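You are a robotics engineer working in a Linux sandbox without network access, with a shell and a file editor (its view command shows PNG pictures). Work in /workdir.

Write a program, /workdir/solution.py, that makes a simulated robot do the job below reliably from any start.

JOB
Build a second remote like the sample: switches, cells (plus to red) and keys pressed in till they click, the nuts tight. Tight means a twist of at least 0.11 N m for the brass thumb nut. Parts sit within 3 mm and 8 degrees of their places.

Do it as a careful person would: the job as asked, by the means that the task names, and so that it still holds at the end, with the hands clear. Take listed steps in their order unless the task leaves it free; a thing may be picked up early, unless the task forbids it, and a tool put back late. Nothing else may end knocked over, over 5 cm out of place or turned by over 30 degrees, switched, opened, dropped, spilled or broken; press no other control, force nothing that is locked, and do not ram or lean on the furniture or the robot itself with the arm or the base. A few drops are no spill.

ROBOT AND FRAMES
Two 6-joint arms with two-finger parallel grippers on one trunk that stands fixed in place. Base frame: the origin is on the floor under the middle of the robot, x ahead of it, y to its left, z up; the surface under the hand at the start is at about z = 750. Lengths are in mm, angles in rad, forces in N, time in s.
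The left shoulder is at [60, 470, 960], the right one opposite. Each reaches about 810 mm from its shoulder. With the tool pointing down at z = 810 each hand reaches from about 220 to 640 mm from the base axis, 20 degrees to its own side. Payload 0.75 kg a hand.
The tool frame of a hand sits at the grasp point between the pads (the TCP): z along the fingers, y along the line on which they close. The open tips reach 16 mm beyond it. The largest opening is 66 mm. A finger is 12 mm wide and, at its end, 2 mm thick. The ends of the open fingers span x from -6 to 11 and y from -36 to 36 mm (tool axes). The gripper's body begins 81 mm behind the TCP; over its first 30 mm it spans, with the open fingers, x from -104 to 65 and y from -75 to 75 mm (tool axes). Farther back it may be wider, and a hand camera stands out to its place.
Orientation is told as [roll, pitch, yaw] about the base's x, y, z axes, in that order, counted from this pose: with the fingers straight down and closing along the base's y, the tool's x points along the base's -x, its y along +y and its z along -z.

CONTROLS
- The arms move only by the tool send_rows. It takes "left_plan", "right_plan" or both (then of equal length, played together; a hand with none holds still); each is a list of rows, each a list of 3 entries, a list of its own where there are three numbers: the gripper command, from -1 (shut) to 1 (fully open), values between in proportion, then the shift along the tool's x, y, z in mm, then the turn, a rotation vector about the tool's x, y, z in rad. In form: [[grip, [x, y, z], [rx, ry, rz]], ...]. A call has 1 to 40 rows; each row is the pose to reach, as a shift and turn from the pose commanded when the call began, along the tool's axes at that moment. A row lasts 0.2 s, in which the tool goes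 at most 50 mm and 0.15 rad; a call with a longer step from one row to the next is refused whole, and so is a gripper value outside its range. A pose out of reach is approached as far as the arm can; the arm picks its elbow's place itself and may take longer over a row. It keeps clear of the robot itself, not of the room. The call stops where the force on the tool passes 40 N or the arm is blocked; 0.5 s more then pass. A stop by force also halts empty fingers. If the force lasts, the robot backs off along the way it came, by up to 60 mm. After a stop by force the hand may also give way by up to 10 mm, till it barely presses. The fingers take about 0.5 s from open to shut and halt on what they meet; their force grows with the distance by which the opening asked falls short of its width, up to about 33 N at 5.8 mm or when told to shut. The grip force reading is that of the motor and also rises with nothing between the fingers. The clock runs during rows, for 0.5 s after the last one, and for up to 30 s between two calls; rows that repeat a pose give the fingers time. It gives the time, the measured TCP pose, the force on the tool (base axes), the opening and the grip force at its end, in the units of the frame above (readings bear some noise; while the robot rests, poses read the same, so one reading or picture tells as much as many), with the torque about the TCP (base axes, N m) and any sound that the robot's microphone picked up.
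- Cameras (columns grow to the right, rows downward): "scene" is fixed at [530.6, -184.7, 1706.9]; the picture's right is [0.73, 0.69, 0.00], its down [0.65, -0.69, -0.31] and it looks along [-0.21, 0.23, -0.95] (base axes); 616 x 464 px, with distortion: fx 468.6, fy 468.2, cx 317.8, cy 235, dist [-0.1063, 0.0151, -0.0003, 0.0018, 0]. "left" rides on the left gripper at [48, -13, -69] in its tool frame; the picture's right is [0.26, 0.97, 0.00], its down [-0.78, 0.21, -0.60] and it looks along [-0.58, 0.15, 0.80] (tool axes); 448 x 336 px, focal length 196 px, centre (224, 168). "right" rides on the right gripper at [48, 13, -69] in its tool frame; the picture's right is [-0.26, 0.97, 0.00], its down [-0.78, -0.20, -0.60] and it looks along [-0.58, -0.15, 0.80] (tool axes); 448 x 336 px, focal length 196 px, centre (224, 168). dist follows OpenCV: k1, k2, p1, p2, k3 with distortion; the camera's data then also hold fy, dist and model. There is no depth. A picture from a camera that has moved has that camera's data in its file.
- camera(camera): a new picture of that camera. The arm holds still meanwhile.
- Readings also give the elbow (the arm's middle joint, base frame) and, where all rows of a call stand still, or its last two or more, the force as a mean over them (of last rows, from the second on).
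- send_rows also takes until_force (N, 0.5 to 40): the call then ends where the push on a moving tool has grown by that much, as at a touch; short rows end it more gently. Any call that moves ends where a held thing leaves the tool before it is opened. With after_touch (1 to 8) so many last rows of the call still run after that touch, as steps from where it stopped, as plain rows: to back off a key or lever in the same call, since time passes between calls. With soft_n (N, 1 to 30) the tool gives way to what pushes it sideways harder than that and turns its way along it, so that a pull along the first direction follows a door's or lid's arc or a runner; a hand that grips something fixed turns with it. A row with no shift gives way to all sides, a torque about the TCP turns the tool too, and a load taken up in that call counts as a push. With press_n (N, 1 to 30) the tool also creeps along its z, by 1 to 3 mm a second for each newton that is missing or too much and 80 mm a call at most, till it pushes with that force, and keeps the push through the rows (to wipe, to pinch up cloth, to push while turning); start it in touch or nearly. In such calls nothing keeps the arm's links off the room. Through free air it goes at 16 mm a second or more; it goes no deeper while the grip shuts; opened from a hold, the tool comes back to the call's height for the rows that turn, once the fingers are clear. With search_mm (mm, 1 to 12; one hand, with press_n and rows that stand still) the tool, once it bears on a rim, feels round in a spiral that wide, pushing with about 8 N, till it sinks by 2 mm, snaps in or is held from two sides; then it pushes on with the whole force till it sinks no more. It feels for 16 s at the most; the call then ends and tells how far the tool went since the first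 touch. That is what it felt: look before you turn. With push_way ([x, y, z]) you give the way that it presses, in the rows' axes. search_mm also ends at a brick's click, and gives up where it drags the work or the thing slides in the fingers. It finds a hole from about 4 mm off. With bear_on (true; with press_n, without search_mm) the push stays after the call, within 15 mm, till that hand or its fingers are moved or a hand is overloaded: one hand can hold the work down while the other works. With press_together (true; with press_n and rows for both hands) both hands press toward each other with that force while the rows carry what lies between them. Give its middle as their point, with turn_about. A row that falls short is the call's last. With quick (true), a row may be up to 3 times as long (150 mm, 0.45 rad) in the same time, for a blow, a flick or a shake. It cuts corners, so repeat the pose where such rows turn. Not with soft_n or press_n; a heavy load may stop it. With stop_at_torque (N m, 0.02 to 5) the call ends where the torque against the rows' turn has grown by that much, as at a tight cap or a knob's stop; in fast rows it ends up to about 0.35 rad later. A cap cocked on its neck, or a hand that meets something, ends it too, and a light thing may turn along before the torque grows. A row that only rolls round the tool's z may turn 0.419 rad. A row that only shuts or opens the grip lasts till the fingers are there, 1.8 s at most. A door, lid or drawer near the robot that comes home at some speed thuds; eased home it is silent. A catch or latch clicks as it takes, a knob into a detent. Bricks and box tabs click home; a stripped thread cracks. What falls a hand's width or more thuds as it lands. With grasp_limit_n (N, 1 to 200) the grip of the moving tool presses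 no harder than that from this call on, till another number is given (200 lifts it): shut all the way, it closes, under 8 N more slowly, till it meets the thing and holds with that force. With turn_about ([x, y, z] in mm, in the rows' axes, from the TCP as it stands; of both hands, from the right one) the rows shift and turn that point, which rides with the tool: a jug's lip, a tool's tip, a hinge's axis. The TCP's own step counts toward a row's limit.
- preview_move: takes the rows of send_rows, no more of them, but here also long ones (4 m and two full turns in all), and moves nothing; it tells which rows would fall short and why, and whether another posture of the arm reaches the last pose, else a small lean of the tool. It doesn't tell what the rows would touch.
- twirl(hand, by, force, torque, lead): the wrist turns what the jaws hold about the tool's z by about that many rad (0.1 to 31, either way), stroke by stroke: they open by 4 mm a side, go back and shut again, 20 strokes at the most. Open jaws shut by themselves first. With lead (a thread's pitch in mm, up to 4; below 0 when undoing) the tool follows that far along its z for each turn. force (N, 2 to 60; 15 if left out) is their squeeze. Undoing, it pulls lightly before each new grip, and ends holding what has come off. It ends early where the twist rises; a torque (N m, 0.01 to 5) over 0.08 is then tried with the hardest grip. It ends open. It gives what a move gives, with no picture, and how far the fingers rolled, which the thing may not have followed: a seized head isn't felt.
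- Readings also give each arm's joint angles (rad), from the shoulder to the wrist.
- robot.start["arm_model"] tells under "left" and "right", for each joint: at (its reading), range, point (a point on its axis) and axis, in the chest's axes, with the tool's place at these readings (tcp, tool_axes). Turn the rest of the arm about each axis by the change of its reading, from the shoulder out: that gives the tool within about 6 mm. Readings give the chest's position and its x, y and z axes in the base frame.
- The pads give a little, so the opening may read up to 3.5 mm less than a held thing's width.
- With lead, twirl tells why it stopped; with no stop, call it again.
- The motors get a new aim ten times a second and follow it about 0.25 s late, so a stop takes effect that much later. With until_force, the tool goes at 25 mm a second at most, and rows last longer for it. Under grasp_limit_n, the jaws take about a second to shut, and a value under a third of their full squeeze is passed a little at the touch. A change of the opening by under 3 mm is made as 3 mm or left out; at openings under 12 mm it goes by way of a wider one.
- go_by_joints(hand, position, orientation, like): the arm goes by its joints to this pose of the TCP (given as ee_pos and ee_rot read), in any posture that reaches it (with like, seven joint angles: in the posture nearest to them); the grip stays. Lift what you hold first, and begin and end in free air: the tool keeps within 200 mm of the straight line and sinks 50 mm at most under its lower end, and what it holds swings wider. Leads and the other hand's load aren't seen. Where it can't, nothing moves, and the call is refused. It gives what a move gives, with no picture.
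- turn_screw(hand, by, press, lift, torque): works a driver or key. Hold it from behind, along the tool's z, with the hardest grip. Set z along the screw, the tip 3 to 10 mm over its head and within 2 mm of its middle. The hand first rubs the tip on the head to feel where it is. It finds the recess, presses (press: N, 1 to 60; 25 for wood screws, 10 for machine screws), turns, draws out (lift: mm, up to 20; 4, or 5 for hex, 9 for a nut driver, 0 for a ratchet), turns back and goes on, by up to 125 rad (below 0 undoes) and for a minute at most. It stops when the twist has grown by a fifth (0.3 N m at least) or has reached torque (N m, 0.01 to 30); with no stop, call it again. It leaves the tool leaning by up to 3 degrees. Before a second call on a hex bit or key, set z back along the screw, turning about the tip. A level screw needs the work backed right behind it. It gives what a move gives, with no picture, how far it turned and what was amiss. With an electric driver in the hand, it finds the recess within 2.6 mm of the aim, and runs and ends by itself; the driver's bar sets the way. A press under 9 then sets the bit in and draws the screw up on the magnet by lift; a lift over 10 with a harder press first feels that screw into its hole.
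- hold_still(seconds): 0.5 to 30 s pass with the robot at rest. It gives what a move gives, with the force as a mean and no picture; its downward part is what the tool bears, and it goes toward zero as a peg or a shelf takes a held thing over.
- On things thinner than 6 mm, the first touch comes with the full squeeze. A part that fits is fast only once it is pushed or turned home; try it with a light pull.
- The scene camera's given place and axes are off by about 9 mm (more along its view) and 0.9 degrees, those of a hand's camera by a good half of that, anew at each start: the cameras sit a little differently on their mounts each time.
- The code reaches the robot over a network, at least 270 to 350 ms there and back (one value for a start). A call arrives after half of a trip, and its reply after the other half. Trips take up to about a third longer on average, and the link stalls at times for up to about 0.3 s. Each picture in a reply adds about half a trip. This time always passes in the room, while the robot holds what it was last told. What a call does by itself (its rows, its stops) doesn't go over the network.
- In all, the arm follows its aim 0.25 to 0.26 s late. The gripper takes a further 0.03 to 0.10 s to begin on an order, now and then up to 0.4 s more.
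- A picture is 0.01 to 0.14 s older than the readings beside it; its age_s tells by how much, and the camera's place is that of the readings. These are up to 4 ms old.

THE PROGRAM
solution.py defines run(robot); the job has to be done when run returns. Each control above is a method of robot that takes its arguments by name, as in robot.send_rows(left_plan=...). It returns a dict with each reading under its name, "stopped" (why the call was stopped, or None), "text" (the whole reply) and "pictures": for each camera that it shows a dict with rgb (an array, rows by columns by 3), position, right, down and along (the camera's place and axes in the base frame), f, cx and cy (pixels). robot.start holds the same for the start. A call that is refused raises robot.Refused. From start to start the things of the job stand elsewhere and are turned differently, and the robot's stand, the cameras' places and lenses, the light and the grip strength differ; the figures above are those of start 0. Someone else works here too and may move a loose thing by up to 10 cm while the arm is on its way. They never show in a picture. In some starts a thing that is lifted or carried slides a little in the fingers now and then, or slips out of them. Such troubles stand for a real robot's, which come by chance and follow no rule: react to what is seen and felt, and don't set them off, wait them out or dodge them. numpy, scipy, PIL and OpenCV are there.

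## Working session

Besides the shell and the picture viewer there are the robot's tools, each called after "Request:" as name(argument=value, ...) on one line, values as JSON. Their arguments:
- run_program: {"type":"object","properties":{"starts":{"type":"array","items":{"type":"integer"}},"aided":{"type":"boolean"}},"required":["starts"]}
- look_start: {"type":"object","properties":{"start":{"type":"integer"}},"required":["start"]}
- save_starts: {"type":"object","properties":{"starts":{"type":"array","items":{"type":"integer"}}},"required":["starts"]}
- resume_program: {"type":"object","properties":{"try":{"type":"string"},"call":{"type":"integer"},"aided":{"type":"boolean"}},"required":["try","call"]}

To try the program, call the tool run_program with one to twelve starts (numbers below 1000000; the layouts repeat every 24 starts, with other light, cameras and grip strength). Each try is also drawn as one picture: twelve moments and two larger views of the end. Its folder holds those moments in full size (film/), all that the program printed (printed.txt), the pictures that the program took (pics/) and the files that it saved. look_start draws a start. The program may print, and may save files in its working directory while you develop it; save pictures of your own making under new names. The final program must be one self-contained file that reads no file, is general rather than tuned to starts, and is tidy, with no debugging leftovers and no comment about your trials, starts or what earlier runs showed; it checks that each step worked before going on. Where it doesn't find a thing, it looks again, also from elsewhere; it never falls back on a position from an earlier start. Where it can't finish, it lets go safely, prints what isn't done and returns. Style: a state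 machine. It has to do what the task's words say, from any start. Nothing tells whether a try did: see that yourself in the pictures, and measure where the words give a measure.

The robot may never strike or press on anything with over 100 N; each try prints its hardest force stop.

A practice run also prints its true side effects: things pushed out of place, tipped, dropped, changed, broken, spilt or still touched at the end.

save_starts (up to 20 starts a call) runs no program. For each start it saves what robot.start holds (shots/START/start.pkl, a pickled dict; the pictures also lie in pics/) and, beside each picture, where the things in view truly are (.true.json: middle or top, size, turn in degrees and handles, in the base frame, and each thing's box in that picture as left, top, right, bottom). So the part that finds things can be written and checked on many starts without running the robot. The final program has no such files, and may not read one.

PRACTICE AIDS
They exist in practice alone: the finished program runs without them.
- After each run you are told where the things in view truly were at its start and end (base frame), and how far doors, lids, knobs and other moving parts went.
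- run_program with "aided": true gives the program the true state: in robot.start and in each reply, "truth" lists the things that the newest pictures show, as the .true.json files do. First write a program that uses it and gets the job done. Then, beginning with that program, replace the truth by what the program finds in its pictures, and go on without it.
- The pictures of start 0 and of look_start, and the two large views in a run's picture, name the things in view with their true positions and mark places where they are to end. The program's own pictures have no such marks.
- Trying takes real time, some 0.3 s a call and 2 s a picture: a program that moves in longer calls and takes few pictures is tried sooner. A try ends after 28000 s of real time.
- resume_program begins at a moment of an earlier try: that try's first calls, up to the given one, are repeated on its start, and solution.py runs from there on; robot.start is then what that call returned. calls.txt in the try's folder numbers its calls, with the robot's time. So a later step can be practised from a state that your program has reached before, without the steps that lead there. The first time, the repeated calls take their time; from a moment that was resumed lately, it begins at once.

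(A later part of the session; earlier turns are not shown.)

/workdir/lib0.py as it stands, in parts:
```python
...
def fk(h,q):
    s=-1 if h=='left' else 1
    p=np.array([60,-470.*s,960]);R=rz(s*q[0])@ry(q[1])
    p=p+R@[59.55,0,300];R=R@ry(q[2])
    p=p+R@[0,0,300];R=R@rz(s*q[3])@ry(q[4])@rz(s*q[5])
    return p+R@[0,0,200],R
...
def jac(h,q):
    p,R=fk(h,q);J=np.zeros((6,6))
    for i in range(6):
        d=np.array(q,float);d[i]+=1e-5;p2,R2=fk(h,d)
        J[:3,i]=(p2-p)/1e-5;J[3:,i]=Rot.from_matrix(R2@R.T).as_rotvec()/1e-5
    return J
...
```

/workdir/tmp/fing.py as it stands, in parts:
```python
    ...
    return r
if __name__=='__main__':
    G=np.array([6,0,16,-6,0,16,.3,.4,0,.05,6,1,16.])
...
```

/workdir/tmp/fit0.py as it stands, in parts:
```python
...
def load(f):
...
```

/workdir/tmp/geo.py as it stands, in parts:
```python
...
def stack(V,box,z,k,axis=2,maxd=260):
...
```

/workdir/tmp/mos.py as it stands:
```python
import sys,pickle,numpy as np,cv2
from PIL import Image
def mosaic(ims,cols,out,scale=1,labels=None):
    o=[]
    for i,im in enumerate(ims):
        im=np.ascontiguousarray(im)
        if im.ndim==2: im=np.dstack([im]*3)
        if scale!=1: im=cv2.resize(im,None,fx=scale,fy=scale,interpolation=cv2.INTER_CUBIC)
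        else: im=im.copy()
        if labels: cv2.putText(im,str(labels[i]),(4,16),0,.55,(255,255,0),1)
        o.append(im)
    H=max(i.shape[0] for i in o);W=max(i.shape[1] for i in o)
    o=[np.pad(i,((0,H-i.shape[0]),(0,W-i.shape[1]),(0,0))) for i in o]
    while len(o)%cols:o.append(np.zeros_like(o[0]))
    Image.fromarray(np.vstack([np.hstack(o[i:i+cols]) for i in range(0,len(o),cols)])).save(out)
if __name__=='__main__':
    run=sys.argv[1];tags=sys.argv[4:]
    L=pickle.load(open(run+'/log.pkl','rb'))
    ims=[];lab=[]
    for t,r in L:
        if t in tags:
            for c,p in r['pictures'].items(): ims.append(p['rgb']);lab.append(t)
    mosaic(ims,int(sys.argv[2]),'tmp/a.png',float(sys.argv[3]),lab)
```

```bash
cd /workdir && cat > src/10_base.py <<'E'
"""Builds a second remote like the sample.

Lengths are in mm, angles in rad and forces in N. Poses are 4 x 4 matrices in the frame of the
project board: the origin is the middle of its top, y runs along it and z points up. A step is a
small change of a pose: a shift, then a turn about the pose's own origin, both in board axes.
"""
import itertools
from functools import cached_property

import cv2
import numpy as np
from scipy.spatial.transform import Rotation


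# ---------------------------------------------------------------------------- geometry

X, Y, Z = np.eye(3)


class Setback(Exception):
    """A step did not work."""


def unit(vector):
    return vector / (np.linalg.norm(vector, axis=-1, keepdims=True) + 1e-12)


def spin(vector):
    """The rotation matrices of rotation vectors."""
    vector = np.array(vector, float)
    return Rotation.from_rotvec(vector.reshape(-1, 3)).as_matrix().reshape(vector.shape + (3,))


def spin_of(axes):
    return Rotation.from_matrix(axes).as_rotvec()


def frame(position=(0, 0, 0), axes=np.eye(3)):
    position, axes = np.asarray(position, float), np.asarray(axes, float)
    pose = np.zeros(np.broadcast_shapes(position.shape[:-1], axes.shape[:-2]) + (4, 4))
    pose[..., :3, :3], pose[..., :3, 3], pose[..., 3, 3] = axes, position, 1
    return pose


def inverse(pose):
    axes = np.swapaxes(pose[..., :3, :3], -1, -2)
    return frame(-(axes @ pose[..., :3, 3:])[..., 0], axes)


def carry(pose, points):
    """Points given in the pose's own frame, seen from outside."""
    return np.asarray(points, float) @ np.swapaxes(pose[..., :3, :3], -1, -2) + pose[..., None, :3, 3]


def shifted(pose, shift):
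    return frame(pose[..., :3, 3] + shift, pose[..., :3, :3])


def stepped(pose, step):
    return frame(pose[:3, 3] + step[:3], spin(step[3:]) @ pose[:3, :3])


def step_between(start, end):
    return np.r_[end[:3, 3] - start[:3, 3], spin_of(end[:3, :3] @ start[:3, :3].T)]


def spread(shift, turn):
    """The covariance of a step with these standard deviations."""
    return np.diag(np.r_[np.ones(3) * shift, np.ones(3) * turn] ** 2)


def box(x, y, z):
    return np.array(list(itertools.product(x, y, z)), float)


def drum(radius, low, high, sides=20):
    """The corners of a round piece about the z axis."""
    angles = np.arange(sides) * 2 * np.pi / sides
    return np.array([(radius * np.cos(a), radius * np.sin(a), z) for z in (low, high) for a in angles])


def robust_solve(slopes, offsets, weights, prior, prior_step, scales):
    """The step that best explains the offsets (px), ignoring strays, and its covariance."""
    known = np.linalg.inv(prior)
    step = np.zeros(len(prior))
    for scale in scales:
        trust = weights / (1 + ((offsets - slopes @ step) / scale) ** 2) ** 2 / np.maximum(scale, .6) ** 2
        covariance = np.linalg.inv(slopes.T @ (slopes * trust[:, None]) + known)
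        step = covariance @ (slopes.T @ (trust * offsets) + known @ prior_step)
    return step, covariance
E
cat > src/20_arm.py <<'E'


# ---------------------------------------------------------------------------- the arms

POINT_DOWN = np.diag([-1., 1., -1.])
JOINT_LOW = np.array([-1.6, -1.2, .30, -2.0, .35, -2.9])
JOINT_HIGH = np.array([2.0, 1.17, 2.9, 2.0, 2.1, 2.9])
UPPER_ARM, FOREARM, HAND = np.array([59.55, 0, 300]), 300., 200.
TIP = np.array([4.8, 0, 16])                    # middle of the finger tips, in the tool frame
WIDEST = 66.
STIFFNESS = np.array([300., 265, 227, 60, 100, 20]) * 1000     # N mm per rad, joint by joint


def shoulder(side):
    return np.array([60., 470. * side, 960.])


def chain(side, joints):
    """The joints' points and axes and the tool's pose, in the base frame."""
    turns = spin(np.array([-side * Z, Y, Y, -side * Z, Y, -side * Z]) * joints[:, None])
    links = list(itertools.accumulate(turns, np.matmul))
    elbow = shoulder(side) + links[1] @ UPPER_ARM
    wrist = elbow + FOREARM * links[2][:, 2]
    points = np.array([shoulder(side)] * 2 + [elbow] + [wrist] * 3)
    axes = np.array([-side * Z, links[1][:, 1], links[2][:, 1],
                     -side * links[3][:, 2], links[4][:, 1], -side * links[5][:, 2]])
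    return points, axes, frame(wrist + HAND * links[5][:, 2], links[5])


def jacobian(side, joints):
    points, axes, tool = chain(side, joints)
    return np.vstack([np.cross(axes, tool[:3, 3] - points).T, axes.T])


def joints_at(side, tool):
    """The joint angles for tool poses in the base frame; a stretched elbow where out of reach."""
    wrist = tool[..., :3, 3] - HAND * tool[..., :3, 2] - shoulder(side)
    upper, crook = np.linalg.norm(UPPER_ARM), np.arctan2(UPPER_ARM[0], UPPER_ARM[2])
    bend = np.arccos(np.clip(((wrist ** 2).sum(-1) - upper ** 2 - FOREARM ** 2) / (2 * upper * FOREARM), -1, 1))
    heading = np.arctan2(wrist[..., 1], wrist[..., 0])
    lean = (np.arctan2(np.hypot(wrist[..., 0], wrist[..., 1]), wrist[..., 2]) - crook
            - np.arctan2(FOREARM * np.sin(bend), upper + FOREARM * np.cos(bend)))
    rest = spin(-(lean + bend + crook)[..., None] * Y) @ spin(-heading[..., None] * Z) @ tool[..., :3, :3]
    return np.stack([-side * heading, lean, bend + crook,
                     -side * np.arctan2(rest[..., 1, 2], rest[..., 0, 2]),
                     np.arccos(np.clip(rest[..., 2, 2], -1, 1)),
                     -side * np.arctan2(rest[..., 2, 1], -rest[..., 2, 0])], -1)


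def friction_band(side, joints):
    """Where each joint rests from its command: the middle and half the width of that band."""
    lever = -jacobian(side, joints)[2] / 500
    middle = np.array([0, 26.2 * lever[1], 6.2, 15.9 * lever[3], 13.5 * lever[4], -1])
    half = np.array([3.2, 7.6 + 12.9 * lever[1], 9.5, 2.6, 5.5, 3.1])
    return middle / 1000, half / 1000


class Calibration:
    """A Kalman filter for where the tool truly is on the board, given the joints as read.

    Its state: the board's place and turn in the base frame (4), each joint's offset, sag and
    gain (18), and a remainder that holds only near the posture of the last picture (6).
    """
    REMAINDER = spread(.7, .003)

    def __init__(self, side, board, doubt):
        self.side = side
        self.state = np.r_[board, np.zeros(24)]
        joint_doubt = np.r_[[.02] * 3, [.05] * 3, [.01] * 6, [.005] * 6]
        self.covariance = np.diag(np.r_[doubt, joint_doubt, np.sqrt(np.diag(self.REMAINDER))] ** 2)
        self.posture = np.full(6, 9.)

    @property
    def board(self):
        return frame(self.state[:3], spin(self.state[3] * Z))

    def terms(self, joints):
        points, axes, tool = chain(self.side, joints)
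        lever = np.cross(axes, points - tool[:3, 3] + 110 * tool[:3, 2])[:, 2] / 300
        return np.hstack([np.eye(6), np.diag(lever), np.diag(joints - [.7, 0, 1.7, 0, 1.2, 0])])

    def nearness(self, joints):
        return np.exp(-((joints - self.posture) ** 2).sum() / .3)

    def tool(self, joints):
        true_joints = joints + self.terms(joints) @ self.state[4:22]
        pose = inverse(self.board) @ chain(self.side, true_joints)[2]
        return stepped(pose, self.nearness(joints) * self.state[22:])

    def rough_joints(self, tool):
        return joints_at(self.side, self.board @ tool) - self.state[4:10]

    def joints(self, tool):
        aim = joints = self.rough_joints(tool)
        for _ in range(3):
            miss = aim - self.rough_joints(self.tool(joints))
            joints = joints + (miss + np.pi) % (2 * np.pi) - np.pi
        return joints

    def expect(self, joints):
        """The tool's pose and its covariance, before a picture is taken."""
        near = self.nearness(joints)
        fade = np.r_[np.ones(22), np.full(6, near)]
        self.state *= fade
        self.covariance *= np.outer(fade, fade)
        self.covariance[22:, 22:] += (1 - near ** 2) * self.REMAINDER + spread(.2, .001)
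        self.posture = joints
        tool = self.tool(joints)
        to_board = np.kron(np.eye(2), self.board[:3, :3].T)
        self.slopes = np.c_[-to_board[:, :3], -np.r_[np.cross(Z, tool[:3, 3]), Z],
                            to_board @ jacobian(self.side, joints) @ self.terms(joints), np.eye(6)]
        return tool, self.slopes @ self.covariance @ self.slopes.T

    def learn(self, step, covariance):
        """Takes in what the picture made of the expected pose."""
        expected = self.slopes @ self.covariance @ self.slopes.T
        gain = self.covariance @ self.slopes.T @ np.linalg.inv(expected)
        self.state += gain @ step
        self.covariance -= gain @ (expected - covariance) @ gain.T


class Arm:
    """Moves one arm, allowing for the sag and the friction of its joints."""

    def __init__(self, robot, name):
        self.robot, self.name = robot, name
        self.side = 1 if name == "left" else -1
        self.calibration = None
        self.grip = WIDEST
        self.take_in(robot.start)
        self.command = chain(self.side, self.joints - friction_band(self.side, self.joints)[0])[2]
        along = unit(np.array([-.577, .153 * self.side, .802]))
        down = unit(np.cross(along, [.258 * self.side, .966, 0]))
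        self.mount = frame([47.8, -12.7 * self.side, -69.6], np.c_[np.cross(down, along), down, along])

    def take_in(self, reply):
        self.reply = reply
        axes = Rotation.from_euler("xyz", reply[self.name + "_ee_rot"]).as_matrix() @ POINT_DOWN
        self.joints = joints_at(self.side, frame(reply[self.name + "_ee_pos"], axes))
        self.opening = reply[self.name + "_grip_width"]
        self.force = np.array(reply.get(self.name + "_mean force", reply[self.name + "_ft_force"]))

    @property
    def tool(self):
        return self.calibration.tool(self.joints)

    def reaches(self, tool):
        joints = self.calibration.rough_joints(tool)
        return ((joints > JOINT_LOW) & (joints < JOINT_HIGH)).all(-1)

    def send(self, commands, grips=None, **options):
        """Plays joint commands, one a row, with more rows put in where a step is too long."""
        poses, openings = [], []
        for joints, grip in zip(commands, np.broadcast_to(self.grip if grips is None else grips, len(commands))):
            last = poses[-1] if poses else self.command
            step = step_between(last, chain(self.side, joints)[2])
            count = 1 + int(max(np.linalg.norm(step[:3]) / 49, np.linalg.norm(step[3:]) / .148))
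            poses += [stepped(last, step * (k + 1) / count) for k in range(count)]
            openings += [grip] * count
        for first in range(0, len(poses), 40):
            relative = inverse(self.command) @ np.array(poses[first:first + 40])
            rows = [[float(2 * grip / WIDEST - 1), pose[:3, 3].tolist(), spin_of(pose[:3, :3]).tolist()]
                    for pose, grip in zip(relative, openings[first:])]
            self.take_in(self.robot.send_rows(**{self.name + "_plan": rows}, **options))
            self.command, self.grip = poses[first + len(rows) - 1], openings[first + len(rows) - 1]
            if self.reply["stopped"]:
                self.reset_command()
                raise Setback(f"the {self.name} arm was stopped: {self.reply['stopped']}")

    def reset_command(self):
        self.command = chain(self.side, self.joints - friction_band(self.side, self.joints)[0])[2]

    def leading(self, path):
        """The commands that draw the joints along a path and then leave them at rest there."""
        commands, lead = [], np.zeros(6)
        for before, joints in zip([self.joints] + list(path), path):
            middle, half = friction_band(self.side, joints)
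            lead = np.clip(lead + (joints - before) / .0008, -1, 1)
            commands.append(joints - middle + lead * half)
        return commands + [commands[-1]] * 2 + [path[-1] - middle]

    def line(self, start, goal, pace):
        step = step_between(start, goal)
        count = 1 + int(max(np.linalg.norm(step[:3]) / pace, np.linalg.norm(step[3:]) / .1))
        return [self.calibration.joints(stepped(start, step * (k + 1) / count)) for k in range(count)]

    def move(self, goal, pace=10., grip=None):
        """Goes straight to a pose, pace mm a row."""
        self.send(self.leading(self.line(self.tool, goal, pace)), grip)

    def miss(self, goal):
        """How far the finger tips are from where they would be at the goal."""
        return carry(goal, [TIP])[0] - carry(self.tool, [TIP])[0]

    def settle(self, goal, tolerance=(.5, .5, 1.), tries=4):
        for _ in range(tries):
            if (np.abs(self.miss(goal)) < tolerance).all():
                break
            self.move(goal)

    def set_grip(self, opening, rows=1, **options):
        self.send([joints_at(self.side, self.command)] * rows, opening, **options)
E
cat > src/30_view.py <<'E'


# ---------------------------------------------------------------------------- pictures

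# A finger is made of two convex pieces; y counts outward from half the opening.
FINGER = [np.array([(10.8, 0, 16), (-1.2, 0, 16), (8.8, 2.2, 16), (-1.2, 2.2, 16), (20.3, 5.5, -38.7),
                    (20.3, 24.6, -38.7), (-25, 7, -54), (-25, 26, -54)]),
          np.array([(x, y, z) for x, z in [(20.3, -38.7), (25.3, -44), (27.7, -48.5), (27.2, -52), (25, -55.3),
                                           (19.5, -64), (-25, -54), (-25, -81)] for y in (1.6 - .1 * z, 28)])]
# The straight stretches of its outline: from, to, and a point inside the finger.
FINGER_EDGES = np.array([[(8.9, 3.0, 14), (14.8, 14.5, -14), (5, 3, 0)],
                         [(8.4, 0, 16.1), (1.2, 0, 16), (5, 3, 0)],
                         [(-2.2, .3, 13), (-18, 4.8, -32), (5, 3, 0)]])


def on_finger(points, side, opening):
    return (points + Y * opening / 2) * [1, side, 1]


class View:
    """A picture, with the pose of its camera."""

    def __init__(self, picture, pose):
        self.rgb = picture["rgb"].astype(np.float32)
        self.focal = np.array([picture["f"], picture.get("fy", picture["f"])])
        self.centre = np.array([picture["cx"], picture["cy"]])
        self.lens = picture.get("dist")
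        self.pose = pose
        self.free = np.ones(self.rgb.shape[:2], np.uint8)
        self.white = np.full(3, np.percentile(self.rgb, 85), np.float32)
        self.layers = {}

    @property
    def position(self):
        return self.pose[:3, 3]

    def project(self, points):
        local = (points - self.position) @ self.pose[:3, :3]
        flat = local[..., :2] / np.maximum(local[..., 2:], 1.)
        if self.lens is not None:
            square = np.minimum((flat ** 2).sum(-1, keepdims=True), 1.5)
            flat = flat * (1 + self.lens[0] * square + self.lens[1] * square ** 2)
        return flat * self.focal + self.centre

    def ground(self, pixels, height):
        """Where the rays through these pixels meet a level plane."""
        rays = np.c_[(pixels - self.centre) / self.focal, np.ones(len(pixels))] @ self.pose[:3, :3].T
        return self.position + rays * (height - self.position[2]) / np.minimum(rays[:, 2:], -1e-3)

    def slopes(self, points, normals, pivot):
        """By how many px the points move along their normals for a step about the pivot."""
        local = (points - self.position) @ self.pose[:3, :3]
        across = np.c_[normals, -(normals * local[:, :2]).sum(1) / local[:, 2]] / local[:, 2:]
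        shift = self.focal[0] * across @ self.pose[:3, :3].T
        return np.c_[shift, np.cross(points - pivot, shift)]

    def sample(self, image, pixels, border=cv2.BORDER_REPLICATE):
        if not pixels.size:
            return np.zeros(pixels.shape[:-1] + image.shape[2:], image.dtype)
        flat = np.clip(pixels.reshape(-1, 2) - .5, -9, 9999).astype(np.float32)
        rows = np.resize(flat, (len(flat) // 1024 + 1, min(1024, len(flat)), 2))
        values = cv2.remap(image, rows, None, cv2.INTER_LINEAR, borderMode=border)
        return values.reshape((-1,) + image.shape[2:])[:len(flat)].reshape(pixels.shape[:-1] + image.shape[2:])

    def shows(self, pixels):
        return self.sample(self.free, pixels, cv2.BORDER_CONSTANT) > 0

    def cover(self, corners, margin=3):
        """Marks the pixels behind a convex piece as hidden."""
        hull = np.int32(cv2.convexHull(np.float32(np.clip(self.project(corners), -4000, 4000))))
        cv2.fillConvexPoly(self.free, hull, 0)
        cv2.polylines(self.free, [hull], True, 0, 2 * margin)

    def layer(self, name):
        """A picture in which things of one kind stand out; a clear edge is a step of about 1."""
        if name not in self.layers:
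            red, green, blue = np.moveaxis(self.rgb / self.white, -1, 0)
            grey = (red + green + blue) / 3
            self.layers[name] = {
                "light": lambda: 1.5 * np.minimum(blue, 1.1),
                "shade": lambda: np.log(grey + .05),
                "dark": lambda: -1.5 * np.sqrt(grey + .01),
                "pale green": lambda: 4 * (green - blue) / (grey + .2),
                "not green": lambda: 4 * (blue - green) / (grey + .2),
                "green": lambda: 2 * (green - red) / (grey + .3),
                "red": lambda: 1.5 * (red - green) / (grey + .3),
                "blue": lambda: 2.5 * (blue - green) / (grey + .3),
                "yellow": lambda: 1.5 * (red - blue) / (grey + .3),
            }[name]()
        return self.layers[name]

    def profiles(self, layer, pixels, normals, reach, length=1.5):
        """The layer across edges, in half-pixel steps to 4 px beyond the reach."""
        across = np.arange(-2 * reach - 8, 2 * reach + 9) / 2
        along = np.multiply.outer(np.ones(len(pixels)) * length, [-1, -.5, 0, .5, 1])
        tangents = normals[:, ::-1] * [1, -1]
        places = (pixels[:, None, None] + across[:, None] * normals[:, None, None]
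                  + along[:, :, None, None] * tangents[:, None, None])
        values = self.sample(self.layer(layer), places).mean(1)
        values = cv2.GaussianBlur(values, (5, 1), .8) if len(values) else values
        return lambda shift: values[:, 8 + shift:values.shape[1] - 8 + shift]

    def peaks(self, response, pixels, normals, reach):
        """The offset (px) and the height of the best peak of each response within its reach."""
        middle = response.shape[1] // 2
        across = (np.arange(response.shape[1]) - middle) / 2
        score = response * np.exp(-.5 * (across / np.reshape(reach, (-1, 1))) ** 2)
        crest = (response[:, 1:-1] >= response[:, :-2]) & (response[:, 1:-1] > response[:, 2:])
        crest &= np.abs(across[1:-1]) <= np.reshape(reach, (-1, 1))
        best, rows = np.argmax(score[:, 1:-1] * crest, 1), np.arange(len(response))
        before, top, after = (response[rows, best + k] for k in range(3))
        offsets = across[best + 1] + np.clip((after - before) / (4 * (2 * top - before - after) + 1e-9), -.25, .25)
        return offsets, top * crest[rows, best] * self.shows(pixels + offsets[:, None] * normals)

    def normals(self, points, tangents, outward):
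        """The pixels of points on edges, the edges' normals there and their px per mm outward."""
        pixels = self.project(points)
        normals = unit(self.project(points + tangents) - pixels)[:, ::-1] * [1, -1]
        scale = ((self.project(points + outward) - pixels) * normals).sum(1)
        return pixels, normals * np.sign(scale)[:, None], np.abs(scale)

    def outline(self, corners, spacing=3.):
        """Points along the outline of a convex piece, and the outward normals in the picture."""
        pixels = self.project(corners)
        order = cv2.convexHull(np.float32(pixels), returnPoints=False)[:, 0]
        sides = pixels[np.roll(order, -1)] - pixels[order]
        lengths = np.minimum(np.linalg.norm(sides, axis=1), 900)
        ends = np.cumsum(lengths)
        marks = np.arange(spacing / 2, ends[-1], spacing)
        side = np.searchsorted(ends, marks)
        share = 1 - (ends[side] - marks) / lengths[side]
        points = corners[order][side] + share[:, None] * (corners[np.roll(order, -1)] - corners[order])[side]
        return points, unit(sides)[side][:, ::-1] * [1, -1]

    def inside(self, corners, pixels, margin=1.):
        """Which pixels lie within the margin of a convex piece's outline, or inside it."""
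        hull = cv2.convexHull(np.float32(self.project(corners)))[:, 0]
        outward = unit(np.roll(hull, -1, 0) - hull)[:, ::-1] * [1, -1]
        return (pixels @ outward.T - (hull * outward).sum(1) < margin).all(1)


def fit_mount(mount, shots):
    """The camera's pose on the hand, from the fingers' outlines in pictures with their openings."""
    shares = np.linspace(0, 1, 14)[:, None, None]
    best_count, best_mount = 0, mount
    for first in [(0, 0, 0), (6, 0, 0), (-6, 0, 0), (0, 6, 0), (0, -6, 0), (0, 0, 6), (0, 0, -6)]:
        pose = shifted(mount, first)
        for reach in (24, 12, 6, 3, 2):
            found = []
            for (view, opening), side in itertools.product(shots, (-1, 1)):
                start, end, core = np.moveaxis(on_finger(FINGER_EDGES, side, opening), 1, 0)
                points = (start + shares * (end - start)).reshape(-1, 3)
                tangents, inward = np.tile(unit(end - start), (14, 1)), np.tile(core, (14, 1)) - points
                view.pose = pose
                pixels, normals, _ = view.normals(points, tangents, -unit(inward))
                at = view.profiles("light", pixels, normals, reach)
                response = (at(2) - at(-2)) * (at(-6) < .6) * (np.abs(at(7) - at(5)) < .12)
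                offsets, heights = view.peaks(response, pixels, normals, reach)
                found.append(np.c_[-view.slopes(points, normals, pose[:3, 3]), offsets, heights][heights > .2])
            found = np.vstack(found)
            weights = np.minimum(found[:, 7], .6) / len(shots)
            step, _ = robust_solve(found[:, :6], found[:, 6], weights, spread(5, .01), step_between(pose, mount),
                                   np.geomspace(reach, max(.4, reach / 5), 6))
            pose = stepped(pose, step)
        count = (np.abs(found[:, 6] - found[:, :6] @ step) < .5).sum()
        if count > best_count:
            best_count, best_mount = count, pose
    if best_count < 30 * len(shots):
        raise Setback("the fingers' outlines are not clear")
    return best_mount
E
cat > build.py <<'E'
import glob,sys
parts=sorted(glob.glob('/workdir/src/[0-9]*.py'))
extra=[a for a in sys.argv[1:] if a.endswith('.py')]
src=''.join(open(p).read() for p in parts)
open('/workdir/core.py','w').write(src)
if extra or 'final' in sys.argv:
    open('/workdir/solution.py','w').write(src+''.join('\n\n'+open(e).read() for e in extra))
E
python3 build.py && cat > tmp/t1.py <<'E'
import sys,pickle,glob,time;sys.path.insert(0,'.');sys.path.insert(0,'tmp')
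from core import *
import lib0
np.set_printoptions(precision=2,suppress=True,linewidth=200)
q=np.array([.5,.2,1.4,.3,1.2,-2.])
for side,h in((1,'left'),(-1,'right')):
    T=chain(side,q)[2];p,R=lib0.fk(h,q);print(abs(T-frame(p,R)).max(),joints_at(side,T)-q,abs(jacobian(side,q)-lib0.jac(h,q)).max())
class R_:pass
for f in sorted(glob.glob('runs/006_*/log.pkl')):
    L=pickle.load(open(f,'rb'));r=R_();r.start=L[0][1]
    for h in('left','right'):
        A=Arm(r,h);pics=[x['pictures'][h] for t,x in L if t=='pic' and h in x['pictures']]
        o=[]
        for sel in (pics[:4],pics[8:12]):
            t=time.time()
            try:m=fit_mount(A.mount,[(View(p,None),66.) for p in sel]);o.append(step_between(A.mount,m)*[1,1,1,1e3,1e3,1e3])
            except Setback as e:o.append(str(e))
        print(f,h,*o,round(time.time()-t,2))
E
OMP_NUM_THREADS=1 python3 tmp/t1.py
```

```text
0.0 [ 0.  0. -0.  0.  0.  0.] 0.0021284920885165093
0.0 [ 0.  0. -0.  0.  0.  0.] 0.0021284920885165093
runs/006_start24/log.pkl left [ 1.49  1.14  2.03 -3.67 -3.16  3.75] [ 1.47  1.13  1.92 -4.1  -2.62  4.05] 0.16
runs/006_start24/log.pkl right [-1.52 -3.67  8.22  8.42  0.81 -4.01] [-3.11 -2.7  12.43 -0.55  0.08  5.2 ] 0.17
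runs/006_start25/log.pkl left [ 3.21 -0.51 -6.77 -4.43 -4.14  3.01] [ 3.24 -0.24 -6.82 -1.85 -4.41  3.49] 0.17
runs/006_start25/log.pkl right [-4.29 -6.95 12.34  3.18  1.11 -0.5 ] [-4.23 -6.48 11.72 12.02  2.75 -0.78] 0.17
runs/006_start26/log.pkl left [-3.21  0.86  0.29  1.5  -3.79  0.31] [-3.24  0.65  0.5  -1.54 -4.17 -0.3 ] 0.17
runs/006_start26/log.pkl right [ 5.52  0.65 -1.64  3.55  1.58 -4.24] [ 5.27  0.46 -1.71  3.42  4.11 -7.66] 0.17
runs/006_start27/log.pkl left [-4.01 -0.8   6.46  1.6  -1.31  2.04] [-3.85 -0.84  6.42  2.53 -2.67  0.4 ] 0.16
runs/006_start27/log.pkl right the fingers' outlines are not clear [-7.37 -0.45  1.33 12.78 -3.63 -5.65] 0.17
runs/006_start28/log.pkl left [-4.21 -5.67 -0.17 -0.7  -1.56  2.42] [-4.12 -5.61 -0.25 -0.47 -2.28  2.66] 0.16
runs/006_start28/log.pkl right [-6.74 -6.15 10.8   5.96 -3.28  5.07] [-4.33 -8.59  3.23 14.76 -1.14 -8.5 ] 0.16
runs/006_start30/log.pkl left [ 5.71 -1.28  0.48 -1.86  2.71  3.42] [ 5.75 -1.2   0.48 -1.34  2.18  3.71] 0.16
runs/006_start30/log.pkl right the fingers' outlines are not clear [-2.9   3.72  3.62  3.8  -3.16 -5.45] 0.17
runs/006_start37/log.pkl left [-1.88  4.8   6.42 -0.71 -1.73 -2.22] [-1.89  4.84  6.4  -0.39 -1.79 -1.93] 0.17
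runs/006_start37/log.pkl right [-2.14  2.    0.93  3.3   1.19 -2.35] [-2.04  1.92  0.88  2.31  0.36 -2.67] 0.17
runs/006_start38/log.pkl left [-1.52 -0.46  1.42  1.8  -2.29 -2.45] [-1.56 -0.56  1.36  0.27 -1.89 -2.68] 0.17
runs/006_start38/log.pkl right the fingers' outlines are not clear [ 2.11  4.73 -1.29  3.93 -3.91  1.79] 0.16
```

```bash
cd /workdir && cat > tmp/dev.py <<'E'
import sys,pickle,glob,time;sys.path.insert(0,'.');sys.path.insert(0,'tmp')
from core import *
import core
from mos import mosaic
np.set_printoptions(precision=2,suppress=True,linewidth=200)
def old_views(runs=None,hand=None,minsc=150):
    ALL=pickle.load(open('tmp/poses2.pkl','rb'));LL={};out=[];MT={}
    G,sets=pickle.load(open('tmp/fing2.pkl','rb'))
    class R_:pass
    for a in ALL:
        if runs and not any(r in a['f'] for r in runs): continue
        if a['sc']<minsc or (hand and a['h']!=hand): continue
        if a['f'] not in LL:
            L=pickle.load(open(a['f'],'rb'));LL[a['f']]=(L[0][1],[list(r['pictures'].values())[0] for t,r in L if t=='pic'])
        S,pics=LL[a['f']]
        if (a['f'],a['h']) not in MT:
            r=R_();r.start=S;A=Arm(r,a['h']);s=[s for s in sets if s['f']==a['f'] and s['h']==a['h']]
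            MT[a['f'],a['h']]=stepped(shifted(A.mount,[5,0,0]),s[0]['x']) if s else None
        m=MT[a['f'],a['h']]
        if m is None: continue
        v=View(pics[a['i']],frame((a['p']-a['m'])*.996,a['R']));v.run=a['f'];v.m=a['m'];v.start=S;v.hand=a['h']
        tool=v.pose@inverse(m)
        for s in(-1,1):
            for pc in FINGER: v.cover(carry(tool,on_finger(pc,s,66.)))
        g=np.stack(np.meshgrid(np.arange(-95,96,10.),np.arange(-410,411,10.),[0.]),-1).reshape(-1,3);uv=v.project(g);c=v.sample(v.rgb,uv)[v.shows(uv)]
        c=c[c[:,2]>=np.percentile(c[:,2],60)];v.white=np.median(c,0)
        out.append(v)
    return out
def big(v,k=2,gamma=1.):
    return cv2.resize((255*(v.rgb/255)**gamma).astype(np.uint8),None,fx=k,fy=k,interpolation=cv2.INTER_CUBIC)
def dots(im,uv,k,col=(255,0,0),r=1):
    for p in uv:
        if abs(p).max()<3000: cv2.circle(im,(int((p[0]*k-.5)*8),int((p[1]*k-.5)*8)),r*8,col,-1,cv2.LINE_AA,3)
E
cat > tmp/case1.py <<'E'
from dev import *
V=old_views(['26','37','24','30','38'],'left',200)
V=[v for v in V if abs(v.position[1])<220];print(len(V))
def fitbox(b,layer,others=(),fix=()):
    b=np.array(b,float);b0=b.copy()
    for reach in(3,2,2):
        J=[];D=[];W=[]
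        for v in V:
            lo,hi=b[::2],b[1::2]
            P,n=v.outline(box(b[:2],b[2:4],b[4:]),2.);uv=v.project(P);ok=v.shows(uv)&(np.linalg.norm(P-v.position,axis=1)<270)
            for o in others: ok&=~v.inside(box(o[:2],o[2:4],o[4:]),uv,1.5)
            P,n,uv=P[ok],n[ok],uv[ok]
            if not len(P): continue
            at=v.profiles(layer,uv,n,reach,1.);d,h=v.peaks(at(-2)-at(2),uv,n,reach);m=h>.2
            g=v.slopes(P,n,0)[:,:3];u=(P-lo)/np.maximum(hi-lo,1e-6)
            J.append(np.stack([g*(1-u),g*u],-1).reshape(-1,6)[m]);D.append(d[m]);W.append(np.minimum(h[m],1))
        J,D,W=np.vstack(J),np.concatenate(D),np.concatenate(W)
        pr=np.full(6,4.);pr[list(fix)]=1e-6
        if b[4]==b[5]: J[:,4]+=J[:,5];J[:,5]=0
        flat=b[4]==b[5]
        s,c=robust_solve(J,D,W,np.diag(pr),b0-b,[2,1,.5,.5]);b=b+s
        if flat:b[5]=b[4]
    print(layer,b,len(D),'res',np.median(abs(D-J@s)).round(2),'h',np.median(W).round(2));return b
fitbox([-45,65,-92,92,0,9],'pale green',[[-40,-19,-66,66,9,22],[19,31,71,83,9,50],[19,31,-83,-71,9,50]])
for y,l in((63,'blue'),(-5.5,'blue'),(5.5,'red'),(-63,'red')): fitbox([-37,-22,y-2.5,y+2.5,22,22],l)
ends=[[-40,-19,y-3,y+3,9,22] for y in(63,-5.5,5.5,-63)]
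for x in(-20.5,-38.5):
    for y in(34,-34): fitbox([x-1.5,x+1.5,y-27,y+27,9.5,15.5],'not green',ends,fix=(2,3))
ims=[]
for v in V[3:40:10]: ims+=[np.clip(128+100*v.layer(l),0,255).astype(np.uint8) for l in('pale green','red','blue')]+[(v.rgb*(.5+.5*v.free[...,None])).astype(np.uint8)]
mosaic(ims,4,'tmp/a.png')
E
time OMP_NUM_THREADS=1 python3 tmp/case1.py
```

```text
170
pale green [-45.81  64.33 -91.65  92.06   3.36   8.03] 26869 res 0.17 h 0.52
blue [-35.72 -23.79  60.79  64.55  23.09  23.09] 1832 res 0.22 h 0.47
blue [-35.53 -23.78  -7.18  -3.12  23.45  23.45] 1386 res 0.29 h 0.45
red [-35.84 -23.62   3.15   7.51  23.54  23.54] 1654 res 0.28 h 0.57
red [-35.84 -23.67 -64.56 -60.55  23.24  23.24] 1251 res 0.26 h 0.57
not green [-22.55 -18.81   7.    61.    13.09  15.63] 4547 res 0.21 h 0.49
not green [-22.6  -18.77 -61.    -7.    13.5   15.51] 3611 res 0.23 h 0.46
not green [-40.6  -36.91   7.    61.    11.73  15.35] 4459 res 0.21 h 0.46
not green [-40.67 -36.84 -61.    -7.    12.73  15.2 ] 3561 res 0.22 h 0.45
real	0m4.621s
user	0m4.038s
sys	0m0.561s
```

View /workdir/tmp/a.png

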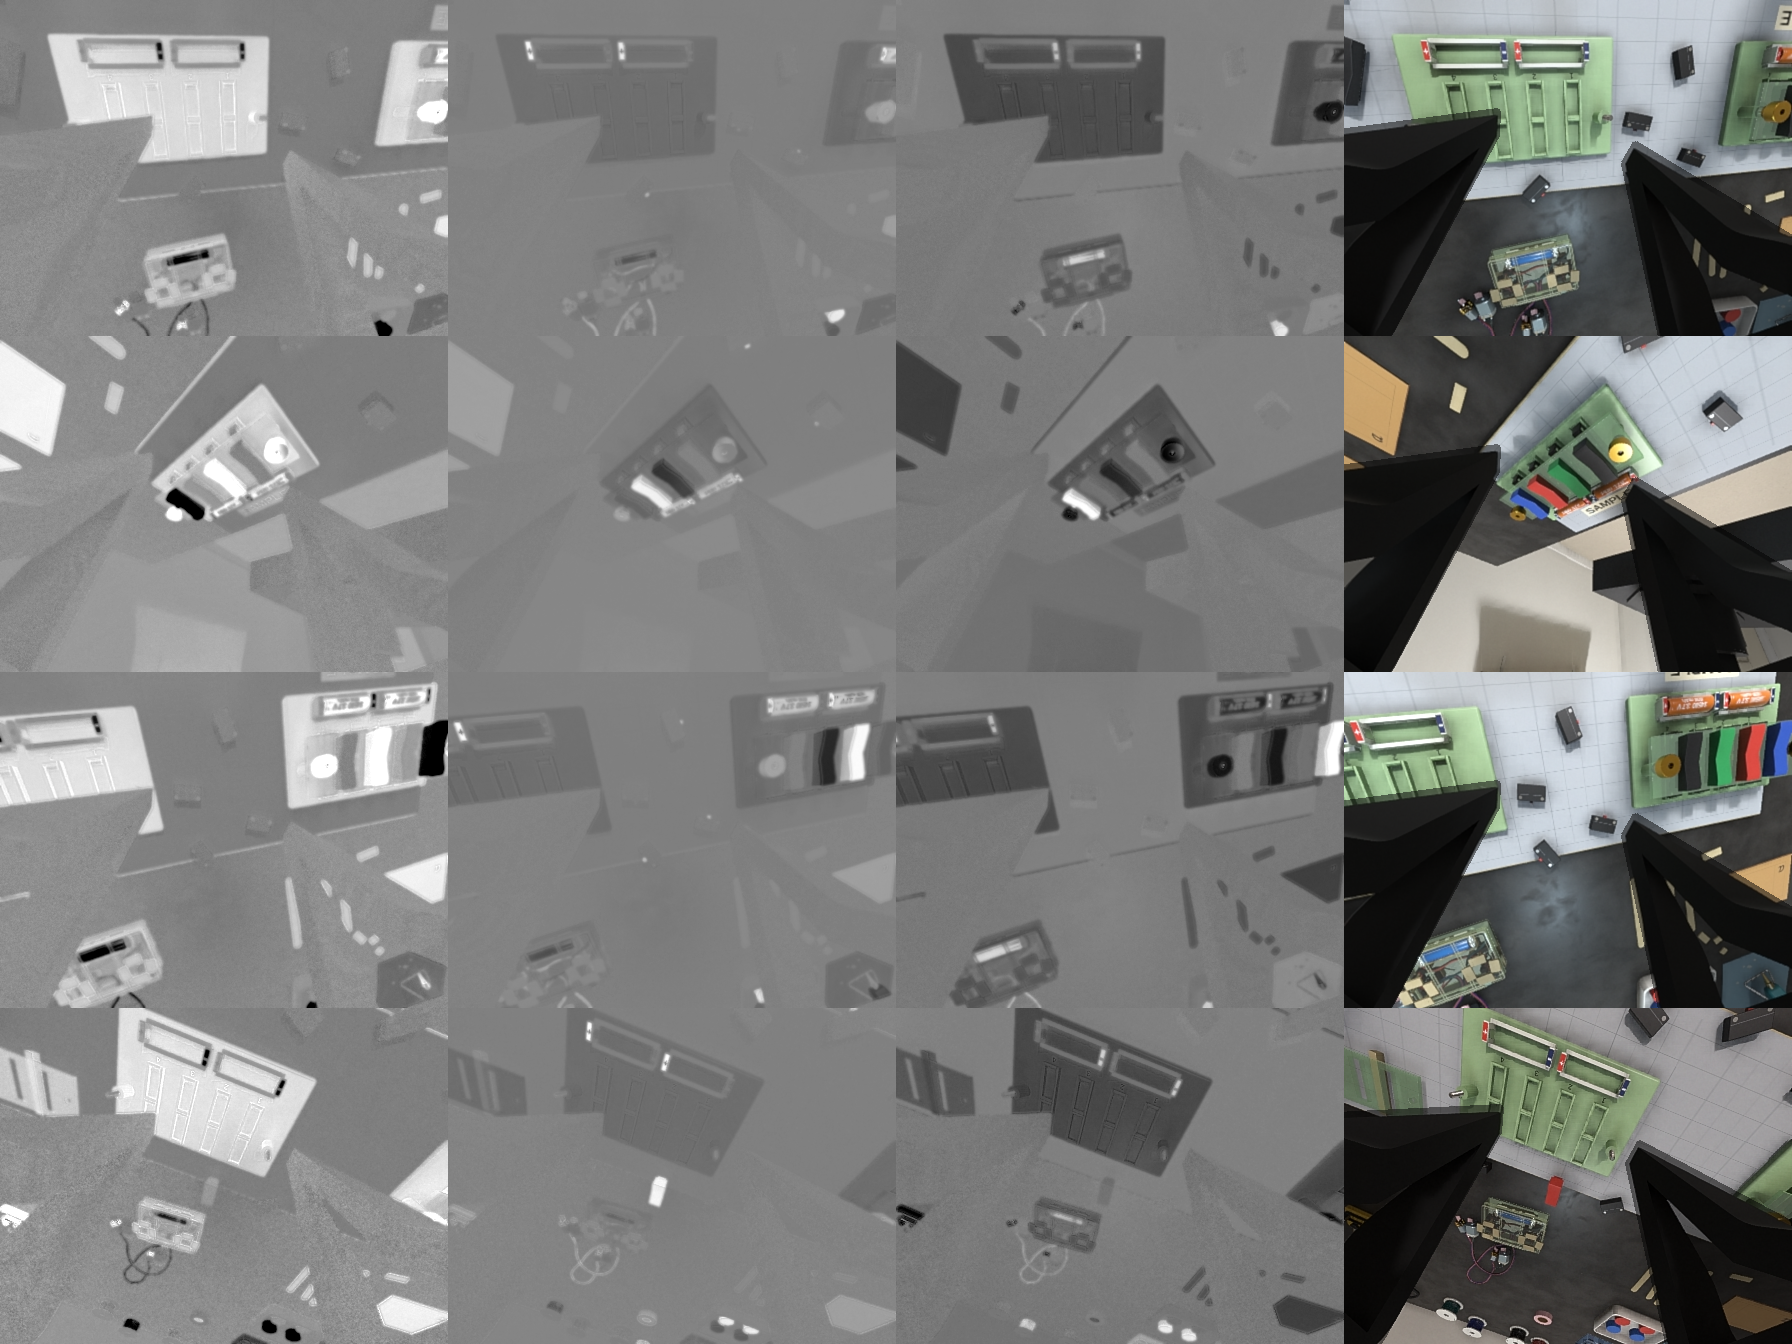

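```bash
cd /workdir && cat > tmp/case2.py <<'E'
from dev import *
V=old_views(['26','37','24','30','38','28'],'left',200)
def plane(v,o,a,b,ra,rb,k):
    A,B=np.meshgrid(np.arange(ra[0]+.5/k,ra[1],1/k),np.arange(rb[1]-.5/k,rb[0],-1/k))
    P=o+A[...,None]*a+B[...,None]*b;uv=(v.project(P)-.5).astype(np.float32)
    im=cv2.remap(v.rgb,uv[...,0],uv[...,1],cv2.INTER_CUBIC);im=(255*np.clip(im/v.white/1.3,0,1)**.7).astype(np.uint8)
    for z in range(int(np.ceil(rb[0]/5))*5,rb[1],5):
        y=int((rb[1]-z)*k);cv2.line(im,(0,y),(8,y),(255,0,0));cv2.putText(im,str(z),(10,y+4),0,.35,(255,0,0))
    for z in range(int(np.ceil(ra[0]/5))*5,ra[1],5):
        y=int((z-ra[0])*k);cv2.line(im,(y,0),(y,8+8*(z==0)),(255,0,0))
    return im
def best(V,p,n,key):
    c=[v for v in V if v.shows(v.project(np.array([p+[0,0,d] for d in(-10,0,15)]))).all()]
    return sorted(c,key=key)[:n]
def sideviews(p,n,ra=(-16,16),rb=(0,70),k=8,minel=.6):
    p=np.array(p,float)
    def key(v):
        d=v.position-p;return np.linalg.norm(d)**2/np.hypot(*d[:2])+1000*(np.hypot(*d[:2])/np.linalg.norm(d)<minel)
    return [plane(v,p*[1,1,0],unit(np.cross(Z,v.position-p)),Z,ra,rb,k) for v in best(V,p,n,key)]
if __name__=='__main__':
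    ims=sideviews([25.2,77,35],7)+sideviews([25.2,-77,35],7)+sideviews([25.2,330-77,45],7)
    mosaic(ims,7,'tmp/a.png')
E
time OMP_NUM_THREADS=1 python3 tmp/case2.py
```

```text
real	0m2.921s
user	0m2.406s
sys	0m0.544s
```

View /workdir/tmp/a.png

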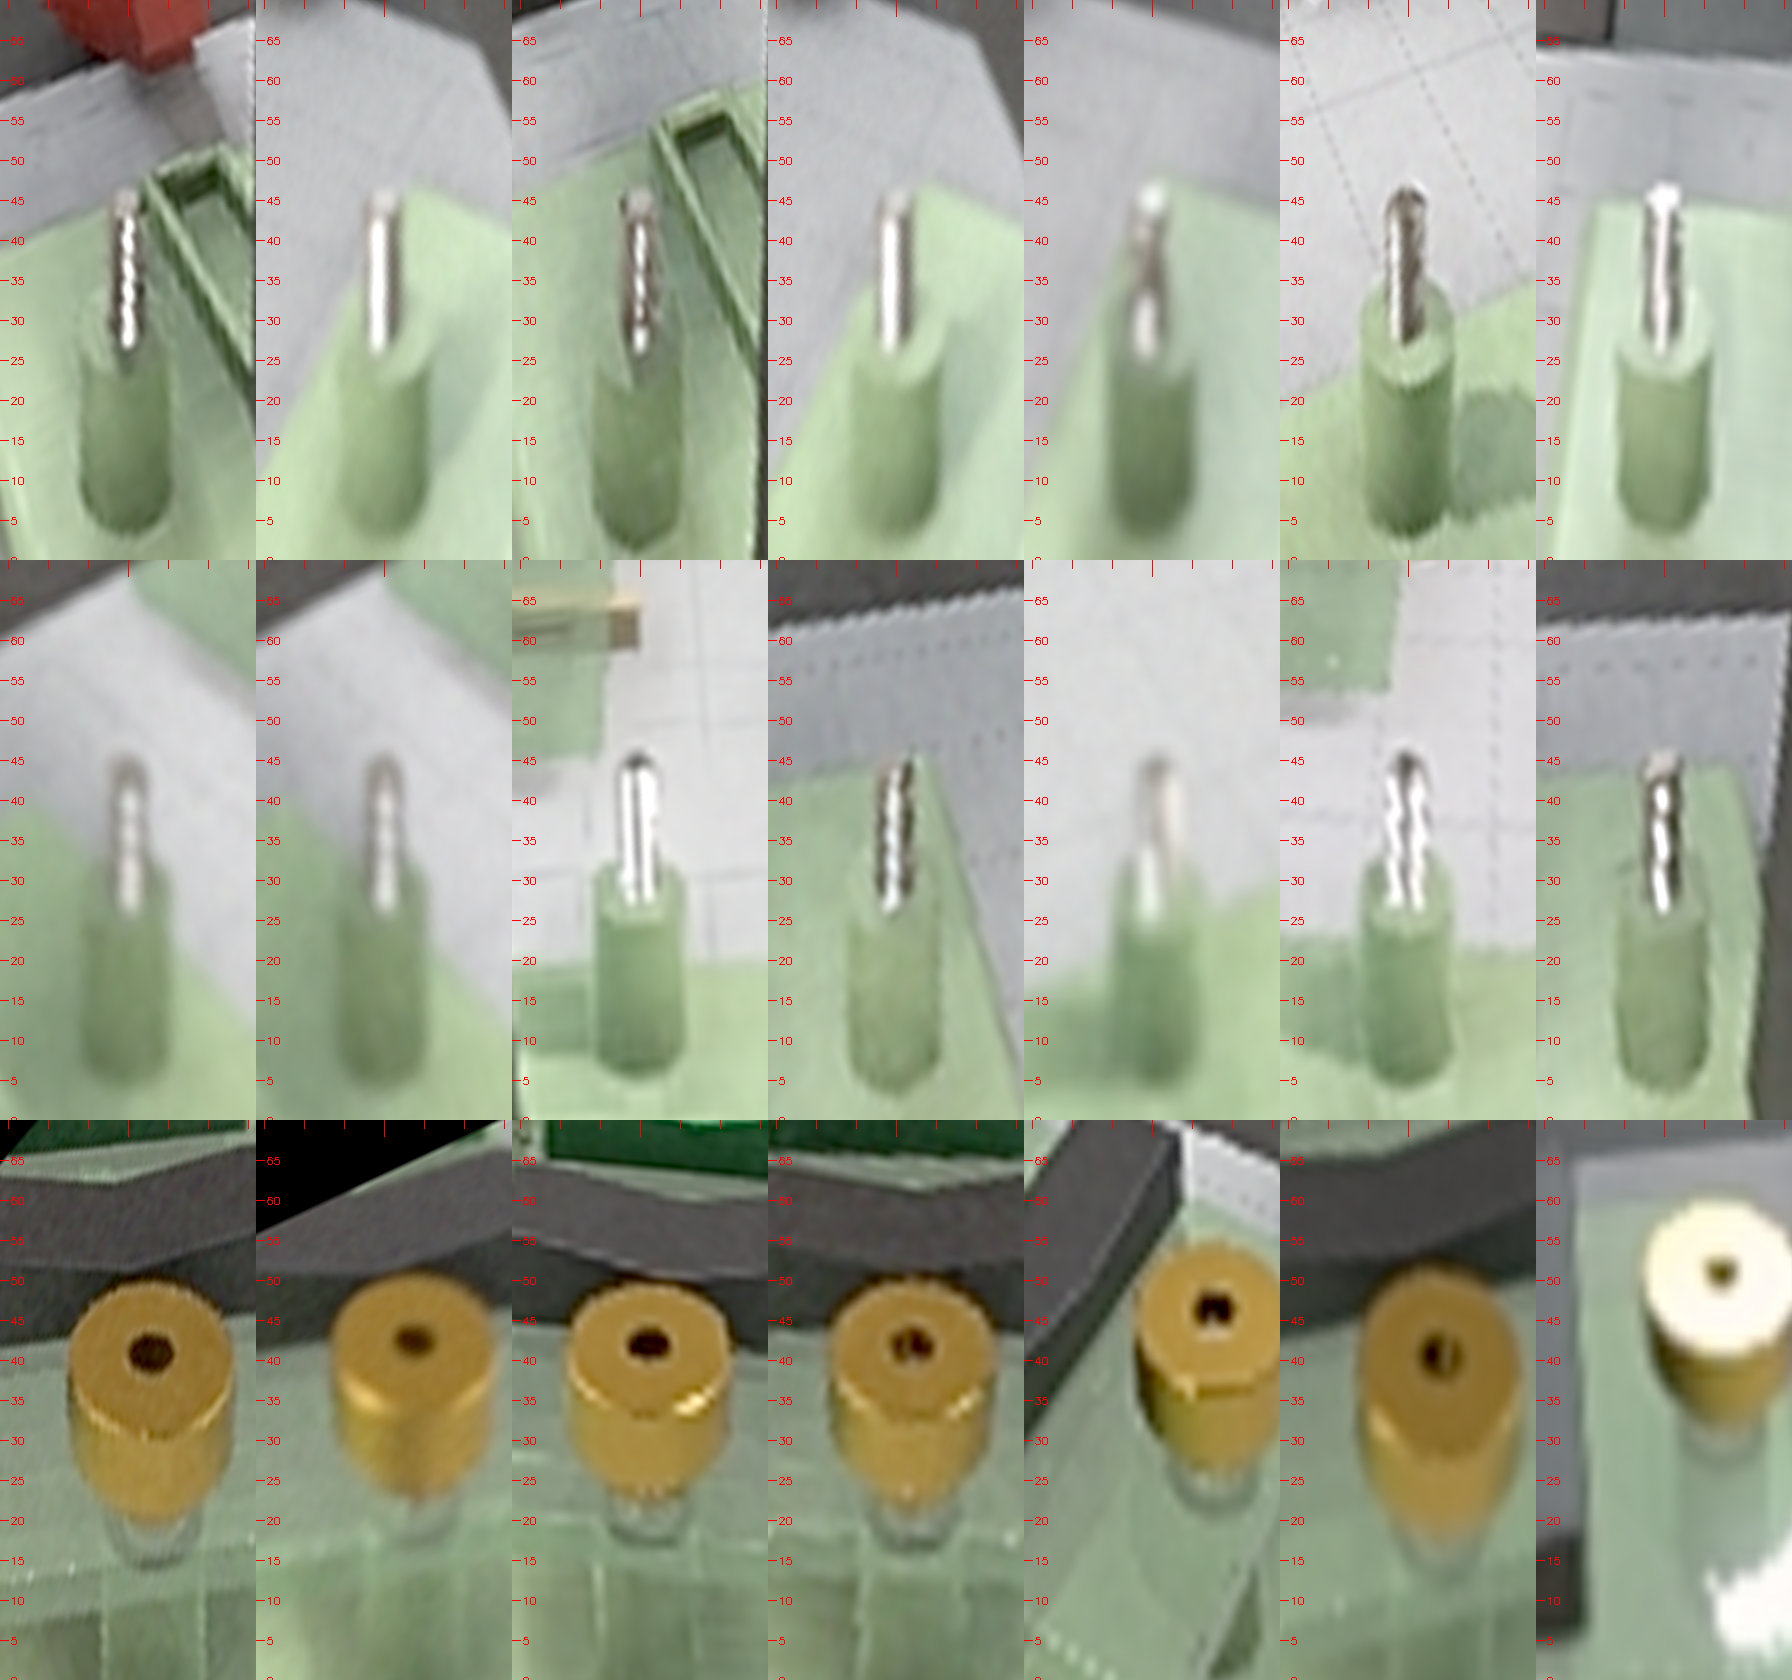

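```bash
cd /workdir && cat > tmp/case3.py <<'E'
from case2 import *
V=old_views(['26','37','24','30','38','28'],None,170)
def things(v): return [(t,np.array(t['centre'])-v.m) for t in v.start['truth']]
def pick(name,cond,n,score):
    c=[]
    for v in V:
        for t,p in things(v):
            if name in t['name'] and cond(t):
                a=spin(np.radians(t['yaw'])*Z)
                if v.shows(v.project(p+np.array([[0,0,0],[0,0,8]]+list(a.T[:2]*14)+list(-a.T[:2]*14)))).all(): c.append((score(v.position-p,a),v,p,a))
    c.sort(key=lambda c:c[0]);return c[:n]
ims=[]
for s,v,p,a in pick('key',lambda t:'rocker' in t['name'] and t['tilt']==0,4,lambda d,a:np.linalg.norm(d)**3/(d@a[:,0])**2):
    sg=np.sign((v.position-p)@a[:,0]);ims.append(plane(v,p*[1,1,0]+sg*8*a[:,0],a[:,1],Z,(-30,30),(-10,30),8))
for s,v,p,a in pick('key',lambda t:'rocker' in t['name'] and t['tilt']==90,4,lambda d,a:np.linalg.norm(d)**3/d[2]**2):
    ims.append(plane(v,p+8*Z,a[:,0],a[:,1],(-30,30),(-20,20),8))
for s,v,p,a in pick('nut',lambda t:t['tilt']==90,4,lambda d,a:np.linalg.norm(d)**5/d[2]**4):
    ims.append(plane(v,p,a[:,0],a[:,1],(-20,20),(-14,14),12))
for s,v,p,a in pick('switch',lambda t:t['tilt']==90,4,lambda d,a:np.linalg.norm(d)**5/d[2]**4):
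    ims.append(plane(v,p+5*Z,a[:,0],a[:,1],(-20,20),(-14,14),12))
for s,v,p,a in pick('cell',lambda t:1,4,lambda d,a:np.linalg.norm(d)**5/d[2]**4):
    ims.append(plane(v,p,a[:,0],a[:,1],(-30,30),(-20,20),8))
mosaic(ims,4,'tmp/a.png')
ims=[]
for s,v,p,a in pick('plate',lambda t:1,4,lambda d,a:np.linalg.norm(d)**5/d[2]**4):
    ims.append(plane(v,p+2.5*Z,a[:,0],a[:,1],(-95,95),(-40,40),5))
mosaic(ims,2,'tmp/b.png')
E
time OMP_NUM_THREADS=1 python3 tmp/case3.py
```

```text
real	0m5.882s
user	0m4.738s
sys	0m1.179s
```

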